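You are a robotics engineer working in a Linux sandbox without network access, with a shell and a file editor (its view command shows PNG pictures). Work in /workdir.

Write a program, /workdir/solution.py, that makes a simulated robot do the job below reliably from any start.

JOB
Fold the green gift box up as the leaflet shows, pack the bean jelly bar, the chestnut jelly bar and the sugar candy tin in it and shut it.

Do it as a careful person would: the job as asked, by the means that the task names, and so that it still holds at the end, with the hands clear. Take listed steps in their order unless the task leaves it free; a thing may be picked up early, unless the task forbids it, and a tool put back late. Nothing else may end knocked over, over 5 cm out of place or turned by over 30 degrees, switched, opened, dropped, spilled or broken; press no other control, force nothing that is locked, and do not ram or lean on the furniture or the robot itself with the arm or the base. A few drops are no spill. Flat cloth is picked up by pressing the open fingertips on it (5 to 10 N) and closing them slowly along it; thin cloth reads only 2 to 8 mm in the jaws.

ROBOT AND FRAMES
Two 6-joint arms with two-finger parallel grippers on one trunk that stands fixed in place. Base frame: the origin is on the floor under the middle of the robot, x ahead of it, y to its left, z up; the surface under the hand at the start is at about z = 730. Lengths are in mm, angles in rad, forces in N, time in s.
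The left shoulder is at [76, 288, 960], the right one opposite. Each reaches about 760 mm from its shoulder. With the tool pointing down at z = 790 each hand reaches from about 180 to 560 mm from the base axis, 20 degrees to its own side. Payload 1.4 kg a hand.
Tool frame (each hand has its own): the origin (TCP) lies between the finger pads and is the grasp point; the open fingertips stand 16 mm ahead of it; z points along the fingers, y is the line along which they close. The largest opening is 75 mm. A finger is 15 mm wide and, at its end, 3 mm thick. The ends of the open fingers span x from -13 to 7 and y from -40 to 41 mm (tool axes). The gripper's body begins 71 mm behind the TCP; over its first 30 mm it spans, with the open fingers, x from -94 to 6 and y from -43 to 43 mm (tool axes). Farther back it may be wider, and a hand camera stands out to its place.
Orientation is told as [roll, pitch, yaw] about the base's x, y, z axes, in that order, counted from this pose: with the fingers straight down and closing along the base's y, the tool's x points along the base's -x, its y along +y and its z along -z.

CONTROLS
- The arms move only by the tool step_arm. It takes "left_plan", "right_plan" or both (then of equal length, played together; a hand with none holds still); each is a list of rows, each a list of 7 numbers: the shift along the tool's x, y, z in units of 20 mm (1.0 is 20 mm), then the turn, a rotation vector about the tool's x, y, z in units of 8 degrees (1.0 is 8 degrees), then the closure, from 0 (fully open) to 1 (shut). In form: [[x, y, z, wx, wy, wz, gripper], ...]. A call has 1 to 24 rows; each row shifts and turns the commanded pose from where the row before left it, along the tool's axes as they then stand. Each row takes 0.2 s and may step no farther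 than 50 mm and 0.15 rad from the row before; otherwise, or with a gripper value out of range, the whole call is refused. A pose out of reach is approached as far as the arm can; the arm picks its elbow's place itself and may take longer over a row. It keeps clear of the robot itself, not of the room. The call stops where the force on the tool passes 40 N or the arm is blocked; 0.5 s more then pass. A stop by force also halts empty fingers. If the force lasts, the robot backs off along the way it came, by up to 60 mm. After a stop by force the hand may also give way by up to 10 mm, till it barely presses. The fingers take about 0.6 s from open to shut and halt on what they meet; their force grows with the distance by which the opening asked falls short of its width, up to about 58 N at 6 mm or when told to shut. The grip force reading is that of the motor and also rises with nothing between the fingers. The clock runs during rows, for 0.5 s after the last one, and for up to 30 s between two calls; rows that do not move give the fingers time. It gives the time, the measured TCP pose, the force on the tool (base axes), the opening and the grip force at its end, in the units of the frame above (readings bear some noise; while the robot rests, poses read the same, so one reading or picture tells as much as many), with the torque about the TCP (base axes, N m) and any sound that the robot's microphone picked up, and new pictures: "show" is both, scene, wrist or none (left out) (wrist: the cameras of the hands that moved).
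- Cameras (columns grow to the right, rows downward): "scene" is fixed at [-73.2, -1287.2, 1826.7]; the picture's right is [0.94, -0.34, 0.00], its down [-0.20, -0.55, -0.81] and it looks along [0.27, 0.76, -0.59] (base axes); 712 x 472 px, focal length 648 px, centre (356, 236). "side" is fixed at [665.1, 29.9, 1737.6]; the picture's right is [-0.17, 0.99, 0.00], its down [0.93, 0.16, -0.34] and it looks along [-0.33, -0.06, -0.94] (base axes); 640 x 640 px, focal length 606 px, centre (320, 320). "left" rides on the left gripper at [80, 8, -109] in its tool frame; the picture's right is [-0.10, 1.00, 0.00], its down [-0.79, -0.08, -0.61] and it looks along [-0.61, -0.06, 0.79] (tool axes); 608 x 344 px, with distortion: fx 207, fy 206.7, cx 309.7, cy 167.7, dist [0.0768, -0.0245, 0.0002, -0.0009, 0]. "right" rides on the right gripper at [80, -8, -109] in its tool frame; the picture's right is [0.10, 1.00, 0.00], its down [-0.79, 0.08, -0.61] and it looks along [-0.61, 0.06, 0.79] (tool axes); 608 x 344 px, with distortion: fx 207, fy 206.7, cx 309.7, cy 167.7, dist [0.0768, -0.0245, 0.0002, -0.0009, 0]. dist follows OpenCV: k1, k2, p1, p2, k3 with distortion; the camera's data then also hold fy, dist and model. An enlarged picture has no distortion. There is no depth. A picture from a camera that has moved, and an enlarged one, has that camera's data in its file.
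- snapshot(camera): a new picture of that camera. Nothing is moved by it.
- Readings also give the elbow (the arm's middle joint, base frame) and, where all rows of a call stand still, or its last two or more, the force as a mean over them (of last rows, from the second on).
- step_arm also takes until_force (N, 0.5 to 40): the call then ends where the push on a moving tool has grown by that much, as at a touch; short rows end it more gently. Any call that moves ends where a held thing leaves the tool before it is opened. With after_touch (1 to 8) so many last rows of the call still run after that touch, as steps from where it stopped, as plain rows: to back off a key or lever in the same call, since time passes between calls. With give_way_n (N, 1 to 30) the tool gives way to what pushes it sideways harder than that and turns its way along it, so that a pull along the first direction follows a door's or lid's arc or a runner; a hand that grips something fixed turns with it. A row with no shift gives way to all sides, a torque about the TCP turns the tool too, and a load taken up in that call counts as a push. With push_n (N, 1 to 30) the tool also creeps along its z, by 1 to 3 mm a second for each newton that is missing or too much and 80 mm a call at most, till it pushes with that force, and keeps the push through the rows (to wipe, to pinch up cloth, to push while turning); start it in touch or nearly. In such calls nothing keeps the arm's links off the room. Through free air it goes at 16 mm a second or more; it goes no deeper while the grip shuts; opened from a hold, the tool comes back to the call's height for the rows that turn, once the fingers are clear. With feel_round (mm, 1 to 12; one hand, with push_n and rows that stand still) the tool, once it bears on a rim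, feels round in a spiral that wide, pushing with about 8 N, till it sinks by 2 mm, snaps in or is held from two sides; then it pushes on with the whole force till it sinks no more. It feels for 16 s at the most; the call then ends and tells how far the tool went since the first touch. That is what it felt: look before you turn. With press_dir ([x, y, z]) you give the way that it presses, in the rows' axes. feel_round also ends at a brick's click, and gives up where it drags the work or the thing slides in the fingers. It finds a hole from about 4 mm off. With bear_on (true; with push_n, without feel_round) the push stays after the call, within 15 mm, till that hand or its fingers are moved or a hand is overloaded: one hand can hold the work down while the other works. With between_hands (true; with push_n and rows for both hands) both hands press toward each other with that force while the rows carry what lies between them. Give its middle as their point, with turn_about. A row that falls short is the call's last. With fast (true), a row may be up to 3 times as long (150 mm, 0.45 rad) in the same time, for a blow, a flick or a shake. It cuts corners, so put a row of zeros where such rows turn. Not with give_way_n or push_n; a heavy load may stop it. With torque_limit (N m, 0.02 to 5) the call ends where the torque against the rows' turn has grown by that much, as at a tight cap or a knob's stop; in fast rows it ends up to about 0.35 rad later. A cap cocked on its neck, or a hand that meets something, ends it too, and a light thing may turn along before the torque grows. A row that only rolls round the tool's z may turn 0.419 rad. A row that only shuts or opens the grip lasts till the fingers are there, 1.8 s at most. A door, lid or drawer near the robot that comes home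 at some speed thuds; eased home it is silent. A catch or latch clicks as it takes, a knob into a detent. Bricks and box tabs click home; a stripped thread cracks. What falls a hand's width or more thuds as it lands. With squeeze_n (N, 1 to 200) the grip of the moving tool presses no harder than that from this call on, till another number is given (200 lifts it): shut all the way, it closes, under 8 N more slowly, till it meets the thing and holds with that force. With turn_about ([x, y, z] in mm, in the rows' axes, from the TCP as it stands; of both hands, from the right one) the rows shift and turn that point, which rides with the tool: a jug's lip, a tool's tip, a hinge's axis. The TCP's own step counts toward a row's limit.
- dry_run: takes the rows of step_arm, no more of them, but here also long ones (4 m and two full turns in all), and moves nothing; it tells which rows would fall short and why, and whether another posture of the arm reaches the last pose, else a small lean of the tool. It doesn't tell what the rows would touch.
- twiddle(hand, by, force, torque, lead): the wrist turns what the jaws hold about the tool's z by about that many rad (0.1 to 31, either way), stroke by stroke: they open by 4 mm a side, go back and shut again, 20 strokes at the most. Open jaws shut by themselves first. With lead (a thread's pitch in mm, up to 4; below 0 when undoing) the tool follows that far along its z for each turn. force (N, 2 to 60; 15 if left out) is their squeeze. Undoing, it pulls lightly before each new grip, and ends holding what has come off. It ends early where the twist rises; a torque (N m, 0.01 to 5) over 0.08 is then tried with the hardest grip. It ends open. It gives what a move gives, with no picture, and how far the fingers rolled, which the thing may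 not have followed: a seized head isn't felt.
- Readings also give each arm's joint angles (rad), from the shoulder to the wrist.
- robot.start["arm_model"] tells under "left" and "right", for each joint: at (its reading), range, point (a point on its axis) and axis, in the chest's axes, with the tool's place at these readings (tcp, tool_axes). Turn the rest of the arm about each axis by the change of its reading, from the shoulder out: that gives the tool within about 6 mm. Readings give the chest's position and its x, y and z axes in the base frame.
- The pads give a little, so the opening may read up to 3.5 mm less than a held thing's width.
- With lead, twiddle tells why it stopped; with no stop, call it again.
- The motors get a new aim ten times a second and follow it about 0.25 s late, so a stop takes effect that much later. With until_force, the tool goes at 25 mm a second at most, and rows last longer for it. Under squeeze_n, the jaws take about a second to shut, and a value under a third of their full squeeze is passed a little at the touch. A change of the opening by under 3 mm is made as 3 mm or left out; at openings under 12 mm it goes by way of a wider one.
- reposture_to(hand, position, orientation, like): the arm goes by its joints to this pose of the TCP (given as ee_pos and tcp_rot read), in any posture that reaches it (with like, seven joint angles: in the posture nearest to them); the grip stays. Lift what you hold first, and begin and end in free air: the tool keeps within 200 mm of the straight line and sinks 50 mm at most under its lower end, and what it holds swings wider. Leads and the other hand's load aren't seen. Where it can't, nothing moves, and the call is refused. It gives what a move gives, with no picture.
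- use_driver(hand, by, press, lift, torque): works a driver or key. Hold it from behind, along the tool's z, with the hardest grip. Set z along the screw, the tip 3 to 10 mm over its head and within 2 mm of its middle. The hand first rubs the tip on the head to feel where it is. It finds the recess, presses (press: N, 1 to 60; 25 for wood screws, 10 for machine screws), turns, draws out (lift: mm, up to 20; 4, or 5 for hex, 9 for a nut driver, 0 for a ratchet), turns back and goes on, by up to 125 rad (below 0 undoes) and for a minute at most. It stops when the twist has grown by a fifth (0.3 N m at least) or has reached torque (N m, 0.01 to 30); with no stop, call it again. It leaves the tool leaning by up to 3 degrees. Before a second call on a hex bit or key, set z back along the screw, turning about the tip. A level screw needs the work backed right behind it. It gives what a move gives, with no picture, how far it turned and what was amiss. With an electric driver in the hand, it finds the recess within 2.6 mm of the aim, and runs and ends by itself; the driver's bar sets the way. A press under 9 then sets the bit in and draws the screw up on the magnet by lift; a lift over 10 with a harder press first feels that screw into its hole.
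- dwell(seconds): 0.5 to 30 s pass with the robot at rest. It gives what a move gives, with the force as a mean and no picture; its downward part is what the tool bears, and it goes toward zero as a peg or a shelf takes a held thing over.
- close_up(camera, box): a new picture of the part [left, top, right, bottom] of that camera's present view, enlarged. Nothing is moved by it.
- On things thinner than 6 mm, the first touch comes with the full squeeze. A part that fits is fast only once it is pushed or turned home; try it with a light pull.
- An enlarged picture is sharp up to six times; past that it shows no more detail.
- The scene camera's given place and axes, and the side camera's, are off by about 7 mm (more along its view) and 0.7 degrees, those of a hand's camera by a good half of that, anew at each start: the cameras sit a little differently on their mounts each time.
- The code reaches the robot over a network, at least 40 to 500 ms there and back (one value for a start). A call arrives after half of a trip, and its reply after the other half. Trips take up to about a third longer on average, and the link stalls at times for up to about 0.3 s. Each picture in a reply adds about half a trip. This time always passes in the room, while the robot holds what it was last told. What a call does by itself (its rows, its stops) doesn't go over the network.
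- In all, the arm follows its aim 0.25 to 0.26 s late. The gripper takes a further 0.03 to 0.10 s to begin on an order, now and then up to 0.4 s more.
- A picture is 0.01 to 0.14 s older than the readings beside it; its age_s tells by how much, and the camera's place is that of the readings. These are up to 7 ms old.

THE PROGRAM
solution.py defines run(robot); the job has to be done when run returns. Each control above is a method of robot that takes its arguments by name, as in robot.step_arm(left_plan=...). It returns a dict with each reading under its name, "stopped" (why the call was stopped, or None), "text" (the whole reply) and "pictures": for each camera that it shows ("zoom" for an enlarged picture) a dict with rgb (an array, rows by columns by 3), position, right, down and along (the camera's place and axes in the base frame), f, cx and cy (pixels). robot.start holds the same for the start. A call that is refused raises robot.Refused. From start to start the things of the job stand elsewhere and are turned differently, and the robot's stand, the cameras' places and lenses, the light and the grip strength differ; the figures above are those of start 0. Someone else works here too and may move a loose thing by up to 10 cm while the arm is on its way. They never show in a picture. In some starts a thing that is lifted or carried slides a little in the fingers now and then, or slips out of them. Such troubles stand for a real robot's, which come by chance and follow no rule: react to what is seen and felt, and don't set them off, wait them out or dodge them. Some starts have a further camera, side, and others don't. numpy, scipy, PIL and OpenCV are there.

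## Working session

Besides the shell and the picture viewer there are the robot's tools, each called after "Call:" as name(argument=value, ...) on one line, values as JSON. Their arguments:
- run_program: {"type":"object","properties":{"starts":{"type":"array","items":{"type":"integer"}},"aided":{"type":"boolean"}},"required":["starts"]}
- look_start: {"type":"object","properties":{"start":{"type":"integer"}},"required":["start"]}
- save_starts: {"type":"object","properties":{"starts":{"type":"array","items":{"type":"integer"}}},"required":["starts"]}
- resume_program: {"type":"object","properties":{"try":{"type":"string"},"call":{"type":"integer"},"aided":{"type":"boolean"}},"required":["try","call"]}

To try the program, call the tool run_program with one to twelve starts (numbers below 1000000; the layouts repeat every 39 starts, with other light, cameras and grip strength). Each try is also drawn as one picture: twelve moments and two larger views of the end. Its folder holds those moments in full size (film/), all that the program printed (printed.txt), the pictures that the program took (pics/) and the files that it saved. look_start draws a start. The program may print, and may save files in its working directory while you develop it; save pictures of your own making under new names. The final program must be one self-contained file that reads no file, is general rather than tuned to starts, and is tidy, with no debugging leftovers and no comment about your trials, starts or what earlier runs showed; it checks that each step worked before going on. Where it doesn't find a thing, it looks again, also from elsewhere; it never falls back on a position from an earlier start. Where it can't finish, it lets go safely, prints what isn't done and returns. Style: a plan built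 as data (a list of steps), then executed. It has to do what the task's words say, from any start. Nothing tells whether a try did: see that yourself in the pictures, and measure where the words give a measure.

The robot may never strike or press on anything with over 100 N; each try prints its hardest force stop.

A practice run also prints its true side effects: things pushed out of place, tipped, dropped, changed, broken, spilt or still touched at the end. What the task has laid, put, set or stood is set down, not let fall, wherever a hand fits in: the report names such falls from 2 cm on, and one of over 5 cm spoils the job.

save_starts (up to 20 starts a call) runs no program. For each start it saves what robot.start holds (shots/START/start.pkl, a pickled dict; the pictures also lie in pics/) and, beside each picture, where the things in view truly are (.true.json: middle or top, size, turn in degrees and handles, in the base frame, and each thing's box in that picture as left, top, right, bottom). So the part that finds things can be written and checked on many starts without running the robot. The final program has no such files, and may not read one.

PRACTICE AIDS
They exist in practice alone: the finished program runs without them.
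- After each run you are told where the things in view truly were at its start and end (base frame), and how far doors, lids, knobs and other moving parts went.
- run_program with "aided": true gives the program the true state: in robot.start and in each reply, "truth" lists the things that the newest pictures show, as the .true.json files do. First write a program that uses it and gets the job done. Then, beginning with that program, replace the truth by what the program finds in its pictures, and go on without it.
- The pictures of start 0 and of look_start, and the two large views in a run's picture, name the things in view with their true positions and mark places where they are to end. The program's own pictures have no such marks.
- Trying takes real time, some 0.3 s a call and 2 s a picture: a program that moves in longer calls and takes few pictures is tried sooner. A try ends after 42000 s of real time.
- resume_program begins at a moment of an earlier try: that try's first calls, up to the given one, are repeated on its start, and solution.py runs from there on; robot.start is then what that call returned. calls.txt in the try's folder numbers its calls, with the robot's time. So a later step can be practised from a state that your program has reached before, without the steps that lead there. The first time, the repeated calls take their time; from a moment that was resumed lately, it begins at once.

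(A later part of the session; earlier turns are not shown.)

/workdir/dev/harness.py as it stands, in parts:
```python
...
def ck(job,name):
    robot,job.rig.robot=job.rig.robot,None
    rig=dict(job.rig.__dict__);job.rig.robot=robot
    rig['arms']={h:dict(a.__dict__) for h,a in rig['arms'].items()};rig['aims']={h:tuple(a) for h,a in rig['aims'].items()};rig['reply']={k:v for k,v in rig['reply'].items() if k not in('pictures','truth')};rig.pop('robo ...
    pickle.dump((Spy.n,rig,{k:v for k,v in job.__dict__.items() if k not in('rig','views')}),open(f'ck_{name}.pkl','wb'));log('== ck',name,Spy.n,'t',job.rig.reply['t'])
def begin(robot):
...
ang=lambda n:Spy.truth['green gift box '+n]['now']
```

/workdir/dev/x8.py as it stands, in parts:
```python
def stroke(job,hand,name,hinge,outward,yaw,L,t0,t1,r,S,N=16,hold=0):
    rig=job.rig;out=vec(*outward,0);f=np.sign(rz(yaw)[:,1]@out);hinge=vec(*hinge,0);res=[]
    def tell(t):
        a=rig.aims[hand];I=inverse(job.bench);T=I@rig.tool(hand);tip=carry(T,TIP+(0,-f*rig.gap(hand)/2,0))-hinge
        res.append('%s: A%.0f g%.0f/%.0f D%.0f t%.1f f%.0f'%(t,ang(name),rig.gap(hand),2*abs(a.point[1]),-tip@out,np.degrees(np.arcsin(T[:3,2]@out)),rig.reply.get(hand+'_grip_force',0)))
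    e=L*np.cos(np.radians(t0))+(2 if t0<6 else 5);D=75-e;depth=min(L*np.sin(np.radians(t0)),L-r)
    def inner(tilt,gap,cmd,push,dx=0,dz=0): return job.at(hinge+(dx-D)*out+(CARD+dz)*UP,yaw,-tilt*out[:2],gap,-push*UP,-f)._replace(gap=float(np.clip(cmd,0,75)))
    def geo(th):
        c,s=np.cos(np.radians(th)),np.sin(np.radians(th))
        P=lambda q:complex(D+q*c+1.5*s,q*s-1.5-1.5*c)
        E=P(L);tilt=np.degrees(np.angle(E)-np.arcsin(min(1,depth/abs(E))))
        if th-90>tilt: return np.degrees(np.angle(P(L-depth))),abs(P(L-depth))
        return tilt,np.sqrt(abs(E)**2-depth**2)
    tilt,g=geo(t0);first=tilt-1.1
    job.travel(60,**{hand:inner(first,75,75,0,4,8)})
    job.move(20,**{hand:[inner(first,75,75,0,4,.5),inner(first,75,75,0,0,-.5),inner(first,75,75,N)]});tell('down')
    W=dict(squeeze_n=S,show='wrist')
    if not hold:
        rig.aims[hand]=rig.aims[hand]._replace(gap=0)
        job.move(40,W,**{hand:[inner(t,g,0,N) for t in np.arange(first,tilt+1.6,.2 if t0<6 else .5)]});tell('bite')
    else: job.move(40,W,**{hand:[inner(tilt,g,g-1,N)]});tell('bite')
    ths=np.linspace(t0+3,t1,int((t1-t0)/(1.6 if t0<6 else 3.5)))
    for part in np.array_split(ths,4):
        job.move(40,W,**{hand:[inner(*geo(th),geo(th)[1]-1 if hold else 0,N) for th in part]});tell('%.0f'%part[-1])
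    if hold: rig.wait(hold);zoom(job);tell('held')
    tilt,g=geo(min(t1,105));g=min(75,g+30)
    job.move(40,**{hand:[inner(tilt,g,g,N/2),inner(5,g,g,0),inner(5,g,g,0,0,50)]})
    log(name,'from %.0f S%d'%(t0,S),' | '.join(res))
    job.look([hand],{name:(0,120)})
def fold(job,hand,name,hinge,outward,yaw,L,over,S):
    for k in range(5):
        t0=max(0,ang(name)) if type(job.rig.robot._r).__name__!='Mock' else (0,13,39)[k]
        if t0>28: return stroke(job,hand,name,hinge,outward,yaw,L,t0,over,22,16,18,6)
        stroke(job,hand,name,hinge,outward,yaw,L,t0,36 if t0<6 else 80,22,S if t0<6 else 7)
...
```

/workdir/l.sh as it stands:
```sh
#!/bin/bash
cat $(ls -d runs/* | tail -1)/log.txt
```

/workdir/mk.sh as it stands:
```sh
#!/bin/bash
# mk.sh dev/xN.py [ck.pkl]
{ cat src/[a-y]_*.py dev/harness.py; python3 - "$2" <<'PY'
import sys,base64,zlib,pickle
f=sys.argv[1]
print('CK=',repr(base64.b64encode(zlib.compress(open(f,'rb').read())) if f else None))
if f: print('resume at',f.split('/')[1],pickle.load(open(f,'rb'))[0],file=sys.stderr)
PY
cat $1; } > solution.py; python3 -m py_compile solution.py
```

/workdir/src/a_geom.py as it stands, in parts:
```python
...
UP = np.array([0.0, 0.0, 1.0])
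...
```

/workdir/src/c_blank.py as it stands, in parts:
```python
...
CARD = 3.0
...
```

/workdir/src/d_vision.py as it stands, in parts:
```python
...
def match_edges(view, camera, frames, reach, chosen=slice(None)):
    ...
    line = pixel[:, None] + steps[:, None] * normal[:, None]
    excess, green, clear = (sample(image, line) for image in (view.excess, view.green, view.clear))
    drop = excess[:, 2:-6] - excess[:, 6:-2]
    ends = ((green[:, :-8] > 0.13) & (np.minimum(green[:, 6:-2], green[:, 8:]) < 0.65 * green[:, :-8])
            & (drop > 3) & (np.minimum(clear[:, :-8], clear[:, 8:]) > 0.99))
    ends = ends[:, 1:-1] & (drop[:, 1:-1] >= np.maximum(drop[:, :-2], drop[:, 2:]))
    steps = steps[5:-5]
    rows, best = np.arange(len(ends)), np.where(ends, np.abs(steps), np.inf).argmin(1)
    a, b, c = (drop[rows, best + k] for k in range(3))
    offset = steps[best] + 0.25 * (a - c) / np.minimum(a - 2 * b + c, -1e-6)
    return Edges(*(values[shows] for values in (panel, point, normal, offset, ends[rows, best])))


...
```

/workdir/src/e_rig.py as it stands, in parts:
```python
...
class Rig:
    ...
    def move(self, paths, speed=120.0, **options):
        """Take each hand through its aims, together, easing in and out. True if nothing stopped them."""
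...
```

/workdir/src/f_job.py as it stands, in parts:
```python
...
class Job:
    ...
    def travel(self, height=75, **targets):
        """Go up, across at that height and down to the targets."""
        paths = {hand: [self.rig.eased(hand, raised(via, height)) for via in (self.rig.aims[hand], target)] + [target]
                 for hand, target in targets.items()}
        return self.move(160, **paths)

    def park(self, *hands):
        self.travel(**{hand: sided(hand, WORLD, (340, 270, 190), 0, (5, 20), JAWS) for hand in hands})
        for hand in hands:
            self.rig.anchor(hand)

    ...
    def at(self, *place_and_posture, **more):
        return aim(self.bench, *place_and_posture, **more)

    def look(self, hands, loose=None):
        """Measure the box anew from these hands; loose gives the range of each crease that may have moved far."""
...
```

```bash
cd /workdir && ./l.sh | sed 's/box \[.*) \([A-Z]\)/\1/' | cut -c1-260
```

```text
  look 69 hit 221/5 box [371.9  77.5 730. ] [ -0.    0.  -85.9] ([388.0, 79.0, 732.0], -86.0, 0) 
right side from 0 S5 down: A0 g75/75 D24 t-1.7 f0 | bite: A3 g66/73 D23 t0.0 f5 | 11: A11 g66/73 D24 t4.6 f4 | 20: A0 g43/72 D20 t8.9 f0 | 28: A0 g0/71 D9 t11.3 f33 | 36: A0 g0/69 D9 t15.8 f33
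  look 78 hit 152/18 RS10(0)
right side from 0 S5 down: A0 g75/75 D24 t-1.7 f0 | bite: A5 g61/73 D18 t1.0 f9 | 11: A12 g61/73 D18 t5.3 f7 | 20: A2 g42/72 D16 t9.7 f0 | 28: A2 g0/71 D6 t12.0 f0 | 36: A2 g0/69 D6 t16.6 f0
  look 87 hit 155/13 RS4(2)
right side from 2 S5 down: A2 g75/75 D25 t-1.7 f0 | bite: A5 g68/73 D23 t-0.1 f6 | 13: A12 g67/73 D24 t4.3 f4 | 20: A19 g65/72 D24 t8.7 f8 | 28: A26 g65/71 D24 t12.8 f3 | 36: A8 g18/69 D14 t15.9 f0
  look 96 hit 157/8 RS11(8)
right side from 8 S7 down: A8 g74/75 D22 t-1.8 f0 | bite: A12 g64/70 D20 t0.2 f7 | 26: A25 g60/68 D20 t8.5 f7 | 44: A28 g47/65 D14 t19.4 f3 | 62: A14 g0/60 D8 t27.2 f46 | 80: A14 g0/54 D10 t38.1 f46
  look 105 hit 148/7 RS16(14)
right side from 14 S7 down: A14 g75/75 D23 t-1.7 f0 | bite: A17 g64/70 D22 t-0.0 f5 | 32: A31 g58/68 D19 t8.7 f7 | 50: A23 g41/64 D12 t19.6 f2 | 65: A12 g0/59 D7 t25.5 f30 | 80: A12 g0/54 D9 t33.9 f29
  look 114 hit 147/7 RS12(11)
left side from 0 S6 down: A0 g74/75 D29 t-2.4 f0 | bite: A4 g69/73 D27 t-0.4 f9 | 11: A11 g69/73 D29 t3.7 f6 | 20: A0 g52/72 D27 t8.0 f0 | 28: A0 g0/71 D20 t9.4 f46 | 36: A0 g0/69 D20 t13.7 f46
  look 123 hit 152/13 RS11(11)
left side from 0 S6 down: A0 g74/75 D29 t-2.5 f0 | bite: A3 g70/73 D29 t-0.6 f9 | 11: A11 g70/73 D31 t3.5 f6 | 20: A0 g56/72 D31 t8.1 f0 | 28: A0 g19/71 D25 t10.1 f0 | 36: A0 g0/69 D21 t13.5 f30
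  look 132 hit 99/16 RS10(11)
left side from 0 S6 down: A0 g74/75 D29 t-2.4 f0 | bite: A4 g69/73 D29 t-0.4 f8 | 11: A10 g69/73 D30 t3.3 f6 | 20: A0 g46/72 D28 t7.6 f0 | 28: A0 g0/71 D20 t9.2 f46 | 36: A0 g0/69 D21 t13.7 f46
  look 141 hit 102/10 RBE3
left side from 0 S6 down: A0 g74/75 D30 t-2.4 f0 | bite: A3 g72/73 D32 t-1.0 f7 | 11: A10 g72/73 D34 t3.1 f5 | 20: A1 g46/72 D32 t7.0 f0 | 28: A1 g6/71 D24 t9.0 f0 | 36: A1 g0/69 D22 t13.0 f24
  look 150 hit 101/9 RBE3
left side from 1 S6 down: A-0 g74/75 D32 t-2.3 f0 | bite: A-0 g35/73 D13 t-0.4 f4 | 11: A0 g0/73 D8 t1.8 f26 | 21: A0 g0/72 D10 t6.6 f26 | 28: A0 g0/71 D11 t10.7 f26 | 36: A0 g0/69 D11 t14.8 f26
  look 159 hit 147/13 RS10(11)
== ck sides 160 t 404.7
  look 162 hit 166/2 RS10(11)
right lid wing from 0 S5 down: A0 g75/75 D32 t-1.5 f0 | bite: A6 g57/73 D23 t1.3 f14 | 11: A11 g48/73 D16 t5.0 f10 | 20: A0 g21/72 D8 t8.6 f0 | 28: A0 g0/71 D4 t10.5 f0 | 36: A0 g0/70 D5 t14.3 f0
  look 171 hit 187/4 RS10(11)
right lid wing from 0 S5 down: A0 g74/75 D32 t-1.3 f0 | bite: A3 g68/73 D32 t0.1 f6 | 11: A11 g68/73 D33 t3.6 f4 | 20: A0 g48/72 D30 t6.6 f0 | 28: A0 g0/71 D21 t7.7 f1 | 36: A0 g0/70 D21 t10.9 f0
  look 180 hit 145/4 RW95(0)
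right lid wing from 0 S5 down: A0 g75/75 D33 t-1.4 f0 | bite: A5 g69/73 D32 t0.5 f9 | 11: A11 g69/73 D32 t3.5 f6 | 20: A0 g49/72 D31 t6.9 f0 | 28: A0 g10/71 D24 t8.0 f0 | 36: A0 g0/70 D21 t10.9 f22
  look 189 hit 150/6 RW95(0)
right lid wing from 0 S5 down: A0 g75/75 D32 t-1.4 f0 | bite: A4 g70/73 D33 t0.6 f4 | 11: A11 g66/73 D31 t4.2 f12 | 20: A0 g33/72 D22 t6.9 f0 | 28: A0 g0/71 D16 t8.4 f1 | 36: A0 g0/70 D17 t11.9 f0
  look 198 hit 182/7 RW3(0)
right lid wing from 0 S5 down: A0 g75/75 D33 t-1.3 f0 | bite: A5 g66/73 D30 t0.8 f14 | 11: A11 g53/73 D20 t5.0 f11 | 20: A0 g16/72 D14 t7.1 f0 | 28: A0 g0/71 D11 t9.0 f44 | 36: A0 g0/70 D12 t12.6 f44
  look 207 hit 181/8 RS12(11)
left lid wing from 0 S7 down: A-0 g74/75 D46 t-2.5 f0 | bite: A0 g43/73 D22 t-0.3 f5 | 11: A0 g13/73 D18 t0.8 f1 | 20: A0 g0/72 D14 t4.6 f31 | 28: A0 g0/71 D15 t8.2 f31 | 36: A0 g0/70 D15 t11.7 f31
  look 216 hit 181/37 RS12
left lid wing from 0 S7 down: A0 g74/75 D43 t-3.3 f0 | bite: A4 g65/73 D35 t-0.8 f9 | 11: A10 g65/73 D35 t2.0 f7 | 20: A0 g50/72 D34 t5.8 f0 | 28: A0 g6/71 D29 t6.2 f0 | 36: A0 g0/70 D28 t9.0 f9
  look 225 hit 222/4 RS12
left lid wing from 0 S7 down: A-0 g74/75 D48 t-3.8 f0 | bite: A0 g24/73 D15 t-0.5 f2 | 11: A0 g0/73 D11 t1.0 f10 | 20: A0 g0/72 D12 t5.1 f10 | 28: A0 g0/71 D12 t8.4 f10 | 36: A0 g0/70 D13 t12.2 f11
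  look 234 hit 184/36 RS12
left lid wing from 0 S7 down: A0 g74/75 D36 t-2.5 f0 | bite: A4 g66/73 D35 t-0.7 f7 | 11: A12 g66/73 D35 t2.9 f5 | 20: A0 g21/72 D31 t3.7 f0 | 28: A0 g0/71 D28 t5.8 f34 | 36: A0 g0/70 D28 t9.6 f33
  look 243 hit 220/6 RS12
left lid wing from 0 S7 down: A0 g74/75 D40 t-3.0 f0 | bite: A5 g67/73 D35 t-0.4 f7 | 11: A12 g67/73 D35 t2.6 f6 | 21: A0 g50/72 D34 t5.8 f0 | 28: A0 g0/71 D27 t5.9 f8 | 36: A0 g0/70 D27 t9.4 f7
  look 252 hit 221/9 RS12
lid flap from 0 S6 down: A0 g75/75 D38 t-2.0 f0 | bite: A5 g58/73 D29 t0.4 f14 | 11: A0 g29/73 D17 t3.8 f0 | 20: A0 g0/72 D12 t6.8 f16 | 28: A0 g0/71 D12 t10.3 f16 | 36: A0 g0/70 D12 t14.1 f16
  look 261 hit 149/12 RS12
lid flap from 0 S6 down: A0 g75/75 D37 t-2.0 f0 | bite: A6 g59/73 D27 t0.8 f13 | 11: A12 g56/73 D26 t4.1 f9 | 20: A19 g56/72 D26 t8.1 f6 | 28: A4 g37/71 D24 t11.2 f0 | 36: A4 g0/70 D17 t13.1 f0
  look 270 hit 146/25 RS12
lid flap from 4 S6 down: A4 g75/75 D38 t-1.9 f0 | bite: A9 g65/73 D34 t-0.2 f12 | 14: A12 g55/73 D26 t3.4 f11 | 22: A17 g50/72 D23 t7.0 f7 | 30: A23 g49/71 D23 t10.2 f5 | 36: A26 g46/70 D22 t13.5 f8
  look 279 hit 145/17 RS12
lid flap from 9 S7 down: A9 g75/75 D35 t-1.9 f0 | bite: A12 g66/70 D34 t-0.4 f5 | 26: A20 g63/69 D33 t6.1 f8 | 44: A35 g59/65 D32 t14.0 f4 | 62: A46 g49/60 D27 t22.9 f6 | 80: A52 g41/54 D24 t30.5 f5
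  look 288 hit 160/7 RS12
lid flap from 25 S7 down: A25 g75/75 D39 t-0.1 f0 | bite: A32 g65/71 D37 t2.1 f7 | 39: A42 g61/68 D35 t6.8 f5 | 54: A55 g52/65 D31 t13.6 f6 | 69: A64 g46/60 D29 t19.4 f4 | 80: A67 g39/55 D25 t24.1 f4
  look 297 hit 150/17 RS11
```

```bash
cd /workdir && python3 - <<'E'
s=open('dev/x8.py').read()
s=s.replace("job.move(40,W,**{hand:[inner(*geo(th)","job.move(40,dict(show='wrist'),**{hand:[inner(*geo(th)").replace("range(5)","range(3)")
open('dev/x8.py','w').write(s)
E
./mk.sh dev/x8.py runs/022_start17/ck_placed.pkl
```

```text
resume at 022_start17 67
```

Call:
resume_program(try="022_start17", call=67, aided=true)

```text
start 17: the program ran to its end; ended at 545 s after 140 calls; force stops 0; side effects: none; picture: runs/028_start17/film.png
truly, at the start (base frame, mm): green gift box middle [393.0, 41.0, 731.0], turned -78.0 degrees; bean jelly bar middle [400.0, 340.0, 739.0], turned -83.0 degrees; green gift box inside top [394.0, 41.0, 733.0], turned -78.0 degrees; chestnut jelly bar middle [511.0, 240.0, 739.0], turned -125.0 degrees; sugar candy tin middle [324.0, -154.0, 739.0], turned -108.0 degrees; green gift box inner wall middle [268.0, 15.0, 731.0], turned to -0.0 degrees (shut 90.0, open 0.0); green gift box wall top middle [291.0, 20.0, 731.0], turned to -0.0 degrees (shut 90.0, open 0.0); green gift box front wall middle [315.0, 25.0, 731.0], turned to -0.0 degrees (shut 90.0, open 0.0); green gift box right front ear middle [333.0, -75.0, 731.0], turned to -0.0 degrees (shut 90.0, open 0.0); green gift box left side middle [372.0, 141.0, 731.0], turned to 0.0 degrees (shut 90.0, open 0.0); green gift box left back ear middle [450.0, 157.0, 731.0], turned to 0.0 degrees (shut 90.0, open 0.0); green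 gift box left front ear middle [293.0, 124.0, 731.0], turned to -0.0 degrees (shut 90.0, open 0.0); green gift box right side middle [413.0, -59.0, 731.0], turned to 0.0 degrees (shut 90.0, open 0.0); green gift box left lid wing middle [528.0, 162.0, 731.0], turned to 0.0 degrees (shut 90.0, open 0.0); green gift box back wall middle [471.0, 57.0, 731.0], turned to -0.0 degrees (shut 90.0, open 0.0); green gift box right back ear middle [491.0, -43.0, 731.0], turned to 0.0 degrees (shut 90.0, open 0.0)
truly, at the end (base frame, mm): green gift box middle [383.0, 84.0, 732.0], turned -174.0 degrees; bean jelly bar middle [400.0, 340.0, 739.0], turned -83.0 degrees; green gift box inside top [383.0, 82.0, 733.0], turned -174.0 degrees; chestnut jelly bar middle [511.0, 240.0, 739.0], turned -125.0 degrees; sugar candy tin middle [308.0, -160.0, 739.0], turned -108.0 degrees; green gift box lid flap middle [405.0, -139.0, 735.0], turned to 11.3 degrees (shut 90.0, open 0.0); green gift box lid middle [398.0, -70.0, 732.0], turned to 0.0 degrees (shut 90.0, open 0.0); green gift box left lid wing middle [488.0, -63.0, 738.0], turned to 26.3 degrees (shut 90.0, open 0.0); green gift box right lid wing middle [307.0, -81.0, 732.0], turned to 0.5 degrees (shut 90.0, open 0.0); green gift box back wall middle [391.0, 4.0, 732.0], turned to -0.0 degrees (shut 90.0, open 0.0); green gift box left back ear middle [492.0, 15.0, 732.0], turned to 0.1 degrees (shut 90.0, open 0.0); green gift box right back ear middle [289.0, -5.0, 732.0], turned to 0.1 degrees (shut 90.0, open 0.0); green gift box inner wall middle [370.0, 210.0, 732.0], turned to 0.0 degrees (shut 90.0, open 0.0); green gift box wall top middle [372.0, 187.0, 731.0], turned to -0.0 degrees (shut 90.0, open 0.0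); green gift box front wall middle [375.0, 163.0, 732.0], turned to 0.0 degrees (shut 90.0, open 0.0); green gift box left side middle [484.0, 94.0, 732.0], turned to 0.1 degrees (shut 90.0, open 0.0)
truly, parts that move: green gift box inner wall turns from 90 (shut) to 0 (open) degrees: -0 at the start, -0 to -0 on the way, 0 at the end; green gift box wall top turns from 90 (shut) to 0 (open) degrees: -0 at the start, -0 to -0 on the way, -0 at the end; green gift box front wall turns from 90 (shut) to 0 (open) degrees: -0 at the start, -0 to -0 on the way, 0 at the end; green gift box right front ear turns from 90 (shut) to 0 (open) degrees: -0 at the start, -0 to -0 on the way, 0 at the end; green gift box left side turns from 90 (shut) to 0 (open) degrees: 0 at the start, 0 to 11.2 on the way, 0.1 at the end; green gift box left back ear turns from 90 (shut) to 0 (open) degrees: 0 at the start, 0 to 0.1 on the way, 0.1 at the end; green gift box left front ear turns from 90 (shut) to 0 (open) degrees: -0 at the start, -0 to -0 on the way, 0 at the end; green gift box right side turns from 90 (shut) to 0 (open) degrees: 0 at the start, 0 to 11.6 on the way, 0.1 at the end
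```

```bash
cd /workdir && ./l.sh | sed 's/box \[[^)]*) //' | cut -c1-260
```

```text
  look 69 hit 222/4 
right side from 0 S5 down: A0 g75/75 D24 t-1.8 f0 | bite: A4 g66/73 D23 t0.2 f5 | 11: A10 g66/73 D23 t4.5 f4 | 20: A0 g28/72 D16 t8.3 f0 | 28: A0 g0/71 D8 t11.2 f30 | 36: A0 g0/69 D9 t16.1 f31
  look 78 hit 154/18 RS9(0)
right side from 0 S5 down: A0 g75/75 D25 t-1.7 f0 | bite: A4 g66/73 D22 t0.6 f9 | 11: A12 g65/73 D22 t5.0 f6 | 20: A0 g45/72 D19 t9.1 f0 | 28: A0 g0/71 D8 t11.7 f0 | 36: A0 g0/69 D8 t15.9 f0
  look 87 hit 151/17 RS10(0)
right side from 0 S5 down: A0 g75/75 D24 t-1.7 f0 | bite: A4 g65/73 D21 t0.5 f8 | 11: A11 g65/73 D21 t4.4 f6 | 20: A0 g45/72 D19 t9.1 f0 | 28: A0 g6/71 D10 t11.9 f0 | 36: A0 g0/69 D8 t16.1 f6
  look 96 hit 151/16 RS10(0)
left side from 0 S6 down: A0 g75/75 D30 t-2.4 f0 | bite: A4 g67/73 D27 t0.0 f8 | 11: A11 g67/73 D28 t4.0 f6 | 20: A0 g50/72 D27 t8.3 f0 | 28: A0 g0/71 D17 t10.5 f41 | 36: A0 g0/69 D17 t14.2 f41
  look 105 hit 145/28 BW3(-0) LS5(0)
left side from 0 S6 down: A0 g75/75 D30 t-2.4 f0 | bite: A4 g70/73 D29 t-0.3 f8 | 11: A11 g70/73 D31 t3.9 f5 | 20: A0 g53/72 D29 t8.1 f0 | 28: A0 g13/71 D22 t10.4 f0 | 36: A0 g0/69 D19 t14.1 f29
  look 114 hit 103/20 LS92(0)
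left side from 0 S6 down: A0 g75/75 D31 t-2.3 f0 | bite: A3 g71/73 D30 t-0.4 f9 | 11: A11 g70/73 D31 t3.9 f6 | 20: A0 g52/72 D29 t8.1 f0 | 28: A0 g15/71 D23 t10.6 f0 | 36: A0 g0/69 D20 t14.0 f46
  look 123 hit 150/23 LS6(0)
== ck sides 124 t 307.1
  look 126 hit 173/3 
right lid wing from 0 S5 down: A0 g75/75 D33 t-1.5 f0 | bite: A4 g64/73 D29 t0.5 f13 | 11: A11 g54/73 D21 t4.6 f11 | 20: A0 g24/72 D13 t8.1 f0 | 28: A0 g0/71 D9 t9.6 f0 | 36: A0 g0/70 D10 t13.3 f0
  look 135 hit 154/34 RW51(0)
right lid wing from 0 S5 down: A0 g75/75 D32 t-1.5 f0 | bite: A6 g58/73 D23 t1.2 f14 | 11: A12 g48/73 D15 t5.3 f12 | 20: A0 g20/72 D8 t8.6 f0 | 28: A0 g0/71 D5 t10.2 f5 | 36: A0 g0/70 D5 t14.1 f5
  look 144 hit 150/35 RW59(0)
right lid wing from 0 S5 down: A0 g75/75 D32 t-1.4 f0 | bite: A4 g68/73 D32 t0.1 f4 | 11: A0 g53/73 D30 t2.9 f0 | 20: A0 g12/72 D24 t4.4 f1 | 28: A0 g1/71 D21 t7.3 f1 | 36: A0 g1/70 D22 t10.5 f0
  look 153 hit 152/5 RW95(0)
left lid wing from 0 S7 down: A0 g74/75 D38 t-2.6 f0 | bite: A5 g67/73 D34 t-0.4 f10 | 11: A12 g67/73 D35 t2.8 f8 | 20: A1 g53/72 D33 t6.5 f0 | 28: A1 g0/71 D26 t6.4 f19 | 36: A1 g0/70 D26 t9.8 f19
  look 162 hit 181/36 RW97(0)
left lid wing from 1 S7 down: A1 g75/75 D38 t-2.5 f0 | bite: A6 g68/73 D35 t-0.4 f9 | 12: A14 g68/73 D36 t3.1 f6 | 20: A21 g65/72 D35 t6.8 f10 | 28: A27 g64/71 D35 t9.9 f6 | 36: A34 g61/70 D34 t13.8 f5
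  look 171 hit 178/36 LW12(13) RW99(0)
left lid wing from 13 S7 down: A13 g74/75 D35 t-2.8 f0 | bite: A17 g64/70 D33 t-0.5 f9 | 30: A29 g60/68 D32 t5.5 f5 | 48: A43 g53/64 D30 t13.4 f7 | 66: A53 g46/59 D28 t21.5 f5 | 80: A46 g32/54 D23 t27.7 f5
  look 180 hit 175/42 LW25(26) RW98(0)
lid flap from 0 S6 down: A0 g75/75 D36 t-1.9 f0 | bite: A3 g66/73 D34 t-0.5 f7 | 11: A10 g66/73 D34 t2.4 f6 | 20: A0 g46/72 D31 t6.6 f0 | 28: A0 g0/71 D21 t8.2 f26 | 36: A0 g0/70 D21 t11.1 f26
  look 189 hit 147/30 LW26(26) RW98(0)
lid flap from 0 S6 down: A0 g75/75 D35 t-1.9 f0 | bite: A6 g59/73 D27 t0.5 f13 | 11: A11 g50/73 D19 t4.6 f12 | 20: A1 g32/72 D17 t8.4 f0 | 28: A1 g0/71 D10 t10.3 f30 | 36: A1 g0/70 D11 t13.6 f30
  look 198 hit 159/33 LW27(26) RW98(0)
lid flap from 1 S6 down: A1 g74/75 D36 t-1.9 f0 | bite: A5 g69/73 D35 t-0.3 f6 | 12: A12 g69/73 D36 t2.8 f4 | 20: A18 g66/72 D34 t6.1 f10 | 28: A27 g65/71 D35 t10.0 f4 | 36: A32 g62/70 D33 t13.5 f4
  look 207 hit 153/38 FLAP22(11) LW28(26) RW98(0)
```

```bash
cd /workdir && python3 - <<'E'
s=open('dev/x8.py').read()
s=s.replace("r,S,N=16,hold=0)","r,S,N=20,hold=0,F=5)").replace("def inner(tilt,gap,cmd,push,dx=0,dz=0): return job.at(hinge+(dx-D)*out+(CARD+dz)*UP,yaw,-tilt*out[:2],gap,-push*UP,-f)","def inner(tilt,gap,cmd,push,dx=0,dz=0,F=0): return job.at(hinge+(dx-D)*out+(CARD+dz)*UP,yaw,-tilt*out[:2],gap,-push*UP-F*out,-f)")
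s=s.replace("[inner(t,g,0,N) for t","[inner(t,g,0,N,F=F*min(1,(t-first+.2)/.8)) for t").replace("if hold else 0,N) for th","if hold else 0,N,F=F) for th")
i=s.index('def fold(')
s=s[:i]+'''def fold(job,hand,name,hinge,outward,yaw,L,over,first):
    for k in range(4):
        t0=max(0,ang(name)) if type(job.rig.robot._r).__name__!='Mock' else (0,13,39)[k]
        if t0>28: return stroke(job,hand,name,hinge,outward,yaw,L,t0,over,22,200,20,6)
        if t0<6 and k>1: return
        S,F=first[k] if t0<6 else (10,5)
        stroke(job,hand,name,hinge,outward,yaw,L,t0,36 if t0<6 else 80,22,S,F=F)
def run(robot):
    job=begin(robot);rig=job.rig
    job.park('right');job.look(['left'])
    fold(job,'left','right side',(-81.5,10),(-1,0),-90,41.2,135,[(7.8,5),(10,5)])
    fold(job,'left','left side',(81.5,10),(1,0),-90,41.2,135,[(10,5),(13,5)])
    job.park('left');ck(job,'sides');job.travel(right=job.at((0,-170,90),0,(0,0),75));job.look(['right'])
    fold(job,'right','right lid wing',(-77,-170),(-1,0),90,33,168,[(10,0),(13,5)])
    fold(job,'right','left lid wing',(77,-170),(1,0),90,33,168,[(7.8,5),(10,5)])
    fold(job,'right','lid flap',(0,-208.7),(0,-1),0,32.6,168,[(12,5),(7.8,6)])
'''
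s=s.replace("job.look([hand],{name:(0,120)})","job.folds[name]=ang(name);job.look([hand],{name:(60,120)} if hold else None)").replace("S%d'%(t0,S)","S%d F%d'%(t0,S,F)")
open('dev/x8.py','w').write(s)
E
./mk.sh dev/x8.py runs/022_start17/ck_placed.pkl; python3 dev/mock.py
```

```text
mock ok t=533resume at 022_start17 67
```

Call:
resume_program(try="022_start17", call=67, aided=true)

```text
start 17: the program ran to its end; ended at 500 s after 128 calls; force stops 9, the hardest at 85 N; side effects: sweets box back is still touched; sweets box right back ear is still touched; picture: runs/029_start17/film.png
truly, at the start (base frame, mm): green gift box middle [393.0, 41.0, 731.0], turned -78.0 degrees; bean jelly bar middle [400.0, 340.0, 739.0], turned -83.0 degrees; green gift box inside top [394.0, 41.0, 733.0], turned -78.0 degrees; chestnut jelly bar middle [511.0, 240.0, 739.0], turned -125.0 degrees; sugar candy tin middle [324.0, -154.0, 739.0], turned -108.0 degrees; green gift box inner wall middle [268.0, 15.0, 731.0], turned to -0.0 degrees (shut 90.0, open 0.0); green gift box wall top middle [291.0, 20.0, 731.0], turned to -0.0 degrees (shut 90.0, open 0.0); green gift box front wall middle [315.0, 25.0, 731.0], turned to -0.0 degrees (shut 90.0, open 0.0); green gift box right front ear middle [333.0, -75.0, 731.0], turned to -0.0 degrees (shut 90.0, open 0.0); green gift box left side middle [372.0, 141.0, 731.0], turned to 0.0 degrees (shut 90.0, open 0.0); green gift box left back ear middle [450.0, 157.0, 731.0], turned to 0.0 degrees (shut 90.0, open 0.0); green gift box left front ear middle [293.0, 124.0, 731.0], turned to -0.0 degrees (shut 90.0, open 0.0); green gift box right side middle [413.0, -59.0, 731.0], turned to 0.0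 degrees (shut 90.0, open 0.0); green gift box left lid wing middle [528.0, 162.0, 731.0], turned to 0.0 degrees (shut 90.0, open 0.0); green gift box back wall middle [471.0, 57.0, 731.0], turned to -0.0 degrees (shut 90.0, open 0.0); green gift box right back ear middle [491.0, -43.0, 731.0], turned to 0.0 degrees (shut 90.0, open 0.0)
truly, at the end (base frame, mm): green gift box middle [663.0, -78.0, 751.0], turned 151.0 degrees; bean jelly bar middle [400.0, 340.0, 739.0], turned -83.0 degrees; green gift box inside top [662.0, -80.0, 752.0], turned 151.0 degrees; chestnut jelly bar middle [599.0, 289.0, 739.0], turned -22.0 degrees; sugar candy tin middle [312.0, -158.0, 739.0], turned -107.0 degrees; green gift box right back ear middle [539.0, -100.0, 774.0], turned to -6.0 degrees (shut 90.0, open 0.0); green gift box right side middle [578.0, -31.0, 776.0], turned to 28.2 degrees (shut 90.0, open 0.0); green gift box right lid wing middle [510.0, -173.0, 771.0], turned to 25.8 degrees (shut 90.0, open 0.0); green gift box back wall middle [624.0, -148.0, 750.0], turned to -0.1 degrees (shut 90.0, open 0.0); green gift box lid middle [588.0, -213.0, 750.0], turned to -0.2 degrees (shut 90.0, open 0.0); green gift box right front ear middle [617.0, 40.0, 776.0], turned to -0.0 degrees (shut 90.0, open 0.0); green gift box lid flap middle [554.0, -274.0, 750.0], turned to 0.2 degrees (shut 90.0, open 0.0); green gift box front wall middle [701.0, -8.0, 751.0], turned to 1.1 degrees (shut 90.0, open 0.0); green gift box wall top middle [713.0, 13.0, 751.0], turned to 0.0 degrees (shut 90.0, open 0.0); green gift box left back ear middle [713.0, -196.0, 735.0], turned to -0.0 degrees (shut 90.0, open 0.0); green gift box left lid wing middle [666.0, -259.0, 736.0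], turned to 0.2 degrees (shut 90.0, open 0.0)
truly, parts that move: green gift box inner wall turns from 90 (shut) to 0 (open) degrees: -0 at the start, -0 to 0.1 on the way, 0.1 at the end; green gift box wall top turns from 90 (shut) to 0 (open) degrees: -0 at the start, -0 to -0 on the way, 0 at the end; green gift box front wall turns from 90 (shut) to 0 (open) degrees: -0 at the start, -0 to 1.3 on the way, 1.1 at the end; green gift box right front ear turns from 90 (shut) to 0 (open) degrees: -0 at the start, -0 to -0 on the way, -0 at the end; green gift box left side turns from 90 (shut) to 0 (open) degrees: 0 at the start, 0 to 0.3 on the way, 0 at the end; green gift box left back ear turns from 90 (shut) to 0 (open) degrees: 0 at the start, -0.8 to 1.4 on the way, -0 at the end; green gift box left front ear turns from 90 (shut) to 0 (open) degrees: -0 at the start, -0 to 1.3 on the way, 0.7 at the end; green gift box right side turns from 90 (shut) to 0 (open) degrees: 0 at the start, 0 to 70.9 on the way, 28.2 at the end
```

```bash
cd /workdir && ./l.sh | sed 's/box \[[^(]*//' | cut -c1-260
```

```text
  look 69 hit 221/5 ([388.0, 79.0, 732.0], -86.0, 0) 
right side from 0 S7 F5 down: A0 g75/75 D24 t-1.7 f0 | bite: A3 g66/73 D25 t-0.4 f10 | 11: A10 g65/73 D26 t3.8 f8 | 20: A19 g62/72 D25 t9.4 f12 | 28: A26 g62/71 D27 t13.2 f7 | 36: A10 g41/69 D25 t16.6 f0
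  look 78 hit 151/11 ([391.0, 79.0, 732.0], -86.0, 0) RS10(10)
right side from 10 S10 F5 down: A10 g75/75 D21 t-1.6 f0 | bite: A13 g62/70 D21 t-0.6 f13 | 27: A27 g58/68 D21 t8.2 f12 | 45: A39 g52/65 D21 t17.8 f8 | 62: A43 g42/60 D18 t28.7 f7 | 80: A48 g37/54 D23 t37.5 f11
  look 87 hit 143/4 ([412.0, 78.0, 732.0], -86.0, 0) LS3(0) RS23(23)
right side from 23 S10 F5 down: A23 g75/75 D24 t-1.5 f0 | bite: A27 g62/70 D25 t-0.3 f7 | 37: A39 g56/68 D22 t6.3 f10 | 51: A50 g50/64 D22 t13.1 f6 | 66: A55 g37/60 D18 t20.5 f8 | 80: A61 g33/54 D18 t28.0 f8
  look 96 hit 139/6 ([429.0, 78.0, 732.0], -86.0, 0) LS3(0) RS31(31)
   !! 103 stopped in row 8 (left hand): the force on the tool passed its limit at 40 N (the readings are from after the stop); the commanded pose is now the measured one
  zoom 106 ([495.0, 68.0, 731.0], -84.0, 0) RS52
right side from 31 S200 F5 down: A31 g75/75 D28 t-0.8 f0 | bite: A31 g70/71 D28 t0.3 f0 | 59: A48 g63/63 D33 t13.0 f0 | 84: A67 g53/53 D32 t24.5 f0 | 110: A71 g40/39 D29 t34.6 f7 | 135: A52 g30/0 D64 t29.6 f1 | held: A52 g30/0 D64 t29.6 f1
  look 108 hit 58/9 ([473.0, 84.0, 732.0], -84.0, 0) RS84(32)
   !! 109 stopped in row 16 (left hand): the arm was blocked (hand on something outside); the commanded pose is now the measured one
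   !! 110 stopped in row 2 (left hand): the force on the tool passed its limit at 40 N (the readings are from after the stop); the commanded pose is now the measured one
   !! 111 stopped in row 3 (left hand): the force on the tool passed its limit at 40 N (the readings are from after the stop); the commanded pose is now the measured one
   !! 112 stopped in row 6 (left hand): the force on the tool passed its limit at 40 N (the readings are from after the stop); the commanded pose is now the measured one
   !! 113 stopped in row 4 (left hand): the force on the tool passed its limit at 40 N (the readings are from after the stop); the commanded pose is now the measured one
left side from 0 S10 F5 down: A0 g75/0 D-11 t12.5 f0 | bite: A0 g70/0 D18 t4.7 f0 | 11: A-0 g57/0 D30 t0.2 f0 | 20: A0 g47/0 D30 t-0.7 f0 | 28: A0 g0/71 D37 t5.6 f41 | 36: A0 g0/69 D38 t9.9 f41
  look 117 hit 116/33 ([472.0, 86.0, 731.0], -84.0, 0) RS73(32)
   !! 118 stopped in row 6 (left hand): the force on the tool passed its limit at 85 N (the readings are from after the stop); the commanded pose is now the measured one
   !! 119 stopped in row 4 (left hand): the force on the tool passed its limit at 40 N (the readings are from after the stop); the commanded pose is now the measured one
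   !! 120 stopped in row 4 (left hand): the force on the tool passed its limit at 40 N (the readings are from after the stop); the commanded pose is now the measured one
   !! 121 stopped in row 5 (left hand): the force on the tool passed its limit at 40 N (the readings are from after the stop); the commanded pose is now the measured one
   !! 125 stopped in row 21 (left hand): the arm was blocked; the commanded pose is now the measured one
left side from 0 S13 F5 down: A-0 g75/0 D45 t-0.1 f0 | bite: A-0 g63/0 D37 t0.8 f0 | 11: A0 g48/0 D35 t-0.4 f0 | 20: A0 g0/72 D37 t0.5 f3 | 28: A0 g0/71 D40 t4.7 f3 | 36: A0 g0/69 D42 t8.9 f3
  look 126 hit 116/11 ([468.0, 81.0, 731.0], -85.0, 0) LBE3(1) RS70(32)
== ck sides 128 t 299.8
  look 130 hit 155/2 ([468.0, 81.0, 731.0], -85.0, 0) LBE3(1) RS70(32)
right lid wing from 0 S10 F0 down: A0 g75/75 D31 t-0.8 f0 | bite: A4 g70/73 D33 t0.7 f13 | 11: A10 g70/73 D34 t3.4 f10 | 20: A20 g69/72 D34 t7.6 f6 | 28: A28 g66/71 D33 t11.7 f7 | 36: A34 g63/70 D31 t15.0 f8
  look 139 hit 148/33 ([468.0, 81.0, 732.0], -85.0, 0) RS70(32) RW14(14)
right lid wing from 14 S10 F5 down: A14 g75/75 D29 t-1.0 f0 | bite: A17 g66/70 D32 t-0.2 f14 | 32: A32 g62/68 D31 t6.7 f12 | 50: A49 g55/64 D29 t15.2 f10 | 65: A61 g47/60 D26 t22.2 f8 | 80: A55 g40/54 D52 t20.3 f11
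  look 148 hit 26/101 ([511.0, 91.0, 732.0], -86.0, 0) RS70(32) RW30(30)
   !! 154 stopped in row 14 (right hand): the arm was blocked (hand on something outside); the commanded pose is now the measured one
   !! 155 right hand out of reach, approached as far as the arm can: row 5 (row 5: joint 4 at its end (1 is at the shoulder); short by 12.0 mm and 0.017 rad)
  zoom 157 ([547.0, 102.0, 732.0], -86.0, 0) RS32 RW23
   !! 158 right hand out of reach, approached as far as the arm can: row 4 (row 4: joint 4 at its end (1 is at the shoulder); short by 11.0 mm and 0.052 rad)
right lid wing from 30 S200 F5 down: A29 g75/75 D38 t2.2 f0 | bite: A29 g72/71 D39 t3.0 f0 | 65: A29 g60/62 D42 t16.3 f0 | 101: A29 g46/47 D68 t18.0 f0 | 136: A23 g30/0 D58 t18.2 f0 | 168: A23 g30/0 D72 t15.7 f0 | held: A23 g30/0 D72 t15.7 f0
  look 159 hit 67/18 ([547.0, 102.0, 732.0], -86.0, 1) RS70(32) RW92(15)
   !! 161 right hand out of reach, approached as far as the arm can: row 8 (row 8: the arm can't take that pose from this posture; short by 11.0 mm and 0.017 rad)
   !! 162 stopped in row 23 (right hand): the arm was blocked (hand on something outside); the commanded pose is now the measured one
   !! 167 right hand out of reach, approached as far as the arm can: row 17 (row 17: the arm can't take that pose from this posture; short by 4.0 mm and 0.0 rad)
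left lid wing from 0 S7 F5 down: A0 g74/0 D69 t13.5 f0 | bite: A0 g5/0 D51 t13.1 f0 | 11: A0 g0/73 D68 t7.4 f23 | 20: A0 g0/72 D68 t8.1 f23 | 28: A0 g0/71 D67 t9.0 f23 | 36: A0 g0/70 D67 t9.9 f22
  look 168 hit 68/26 ([523.0, 122.0, 732.0], -30.0, 0) RS70(32) RW92(26)
left lid wing from 0 S10 F5 down: A0 g74/75 D218 t-0.6 f0 | bite: A0 g32/73 D197 t-0.9 f11 | 11: A0 g32/73 D198 t-1.0 f11 | 20: A0 g32/72 D198 t-0.6 f11 | 28: A0 g32/71 D197 t0.2 f10 | 36: A0 g32/70 D197 t1.2 f10
  look 177 hit 79/60 ([537.0, 139.0, 752.0], -29.0, 10) LS4 LFE3 RS67(29) RBE2(-7) RW92(26)
lid flap from 0 S12 F5 down: A0 g74/75 D159 t-0.7 f0 | bite: A0 g54/73 D153 t-0.8 f7 | 11: A0 g33/73 D149 t-0.8 f9 | 20: A0 g33/72 D149 t1.0 f10 | 28: A0 g33/71 D149 t3.0 f10 | 36: A0 g33/70 D149 t5.1 f10
  look 186 hit 81/58 ([660.0, -81.0, 750.0], 241.0, 9) LS4 LFE3 RS67(28) RBE1(-6) RW92(26)
lid flap from 0 S7 F6 down: A0 g74/75 D157 t-0.4 f0 | bite: A0 g64/73 D156 t-0.9 f6 | 11: A0 g42/73 D153 t-0.9 f8 | 20: A0 g33/72 D153 t0.0 f6 | 28: A0 g33/71 D155 t1.8 f6 | 36: A0 g33/70 D153 t4.5 f6
  look 195 hit 81/64 ([663.0, -78.0, 751.0], 241.0, 9) LS4 LFE3 RS67(28) RBE1(-6) RW92(26)
```

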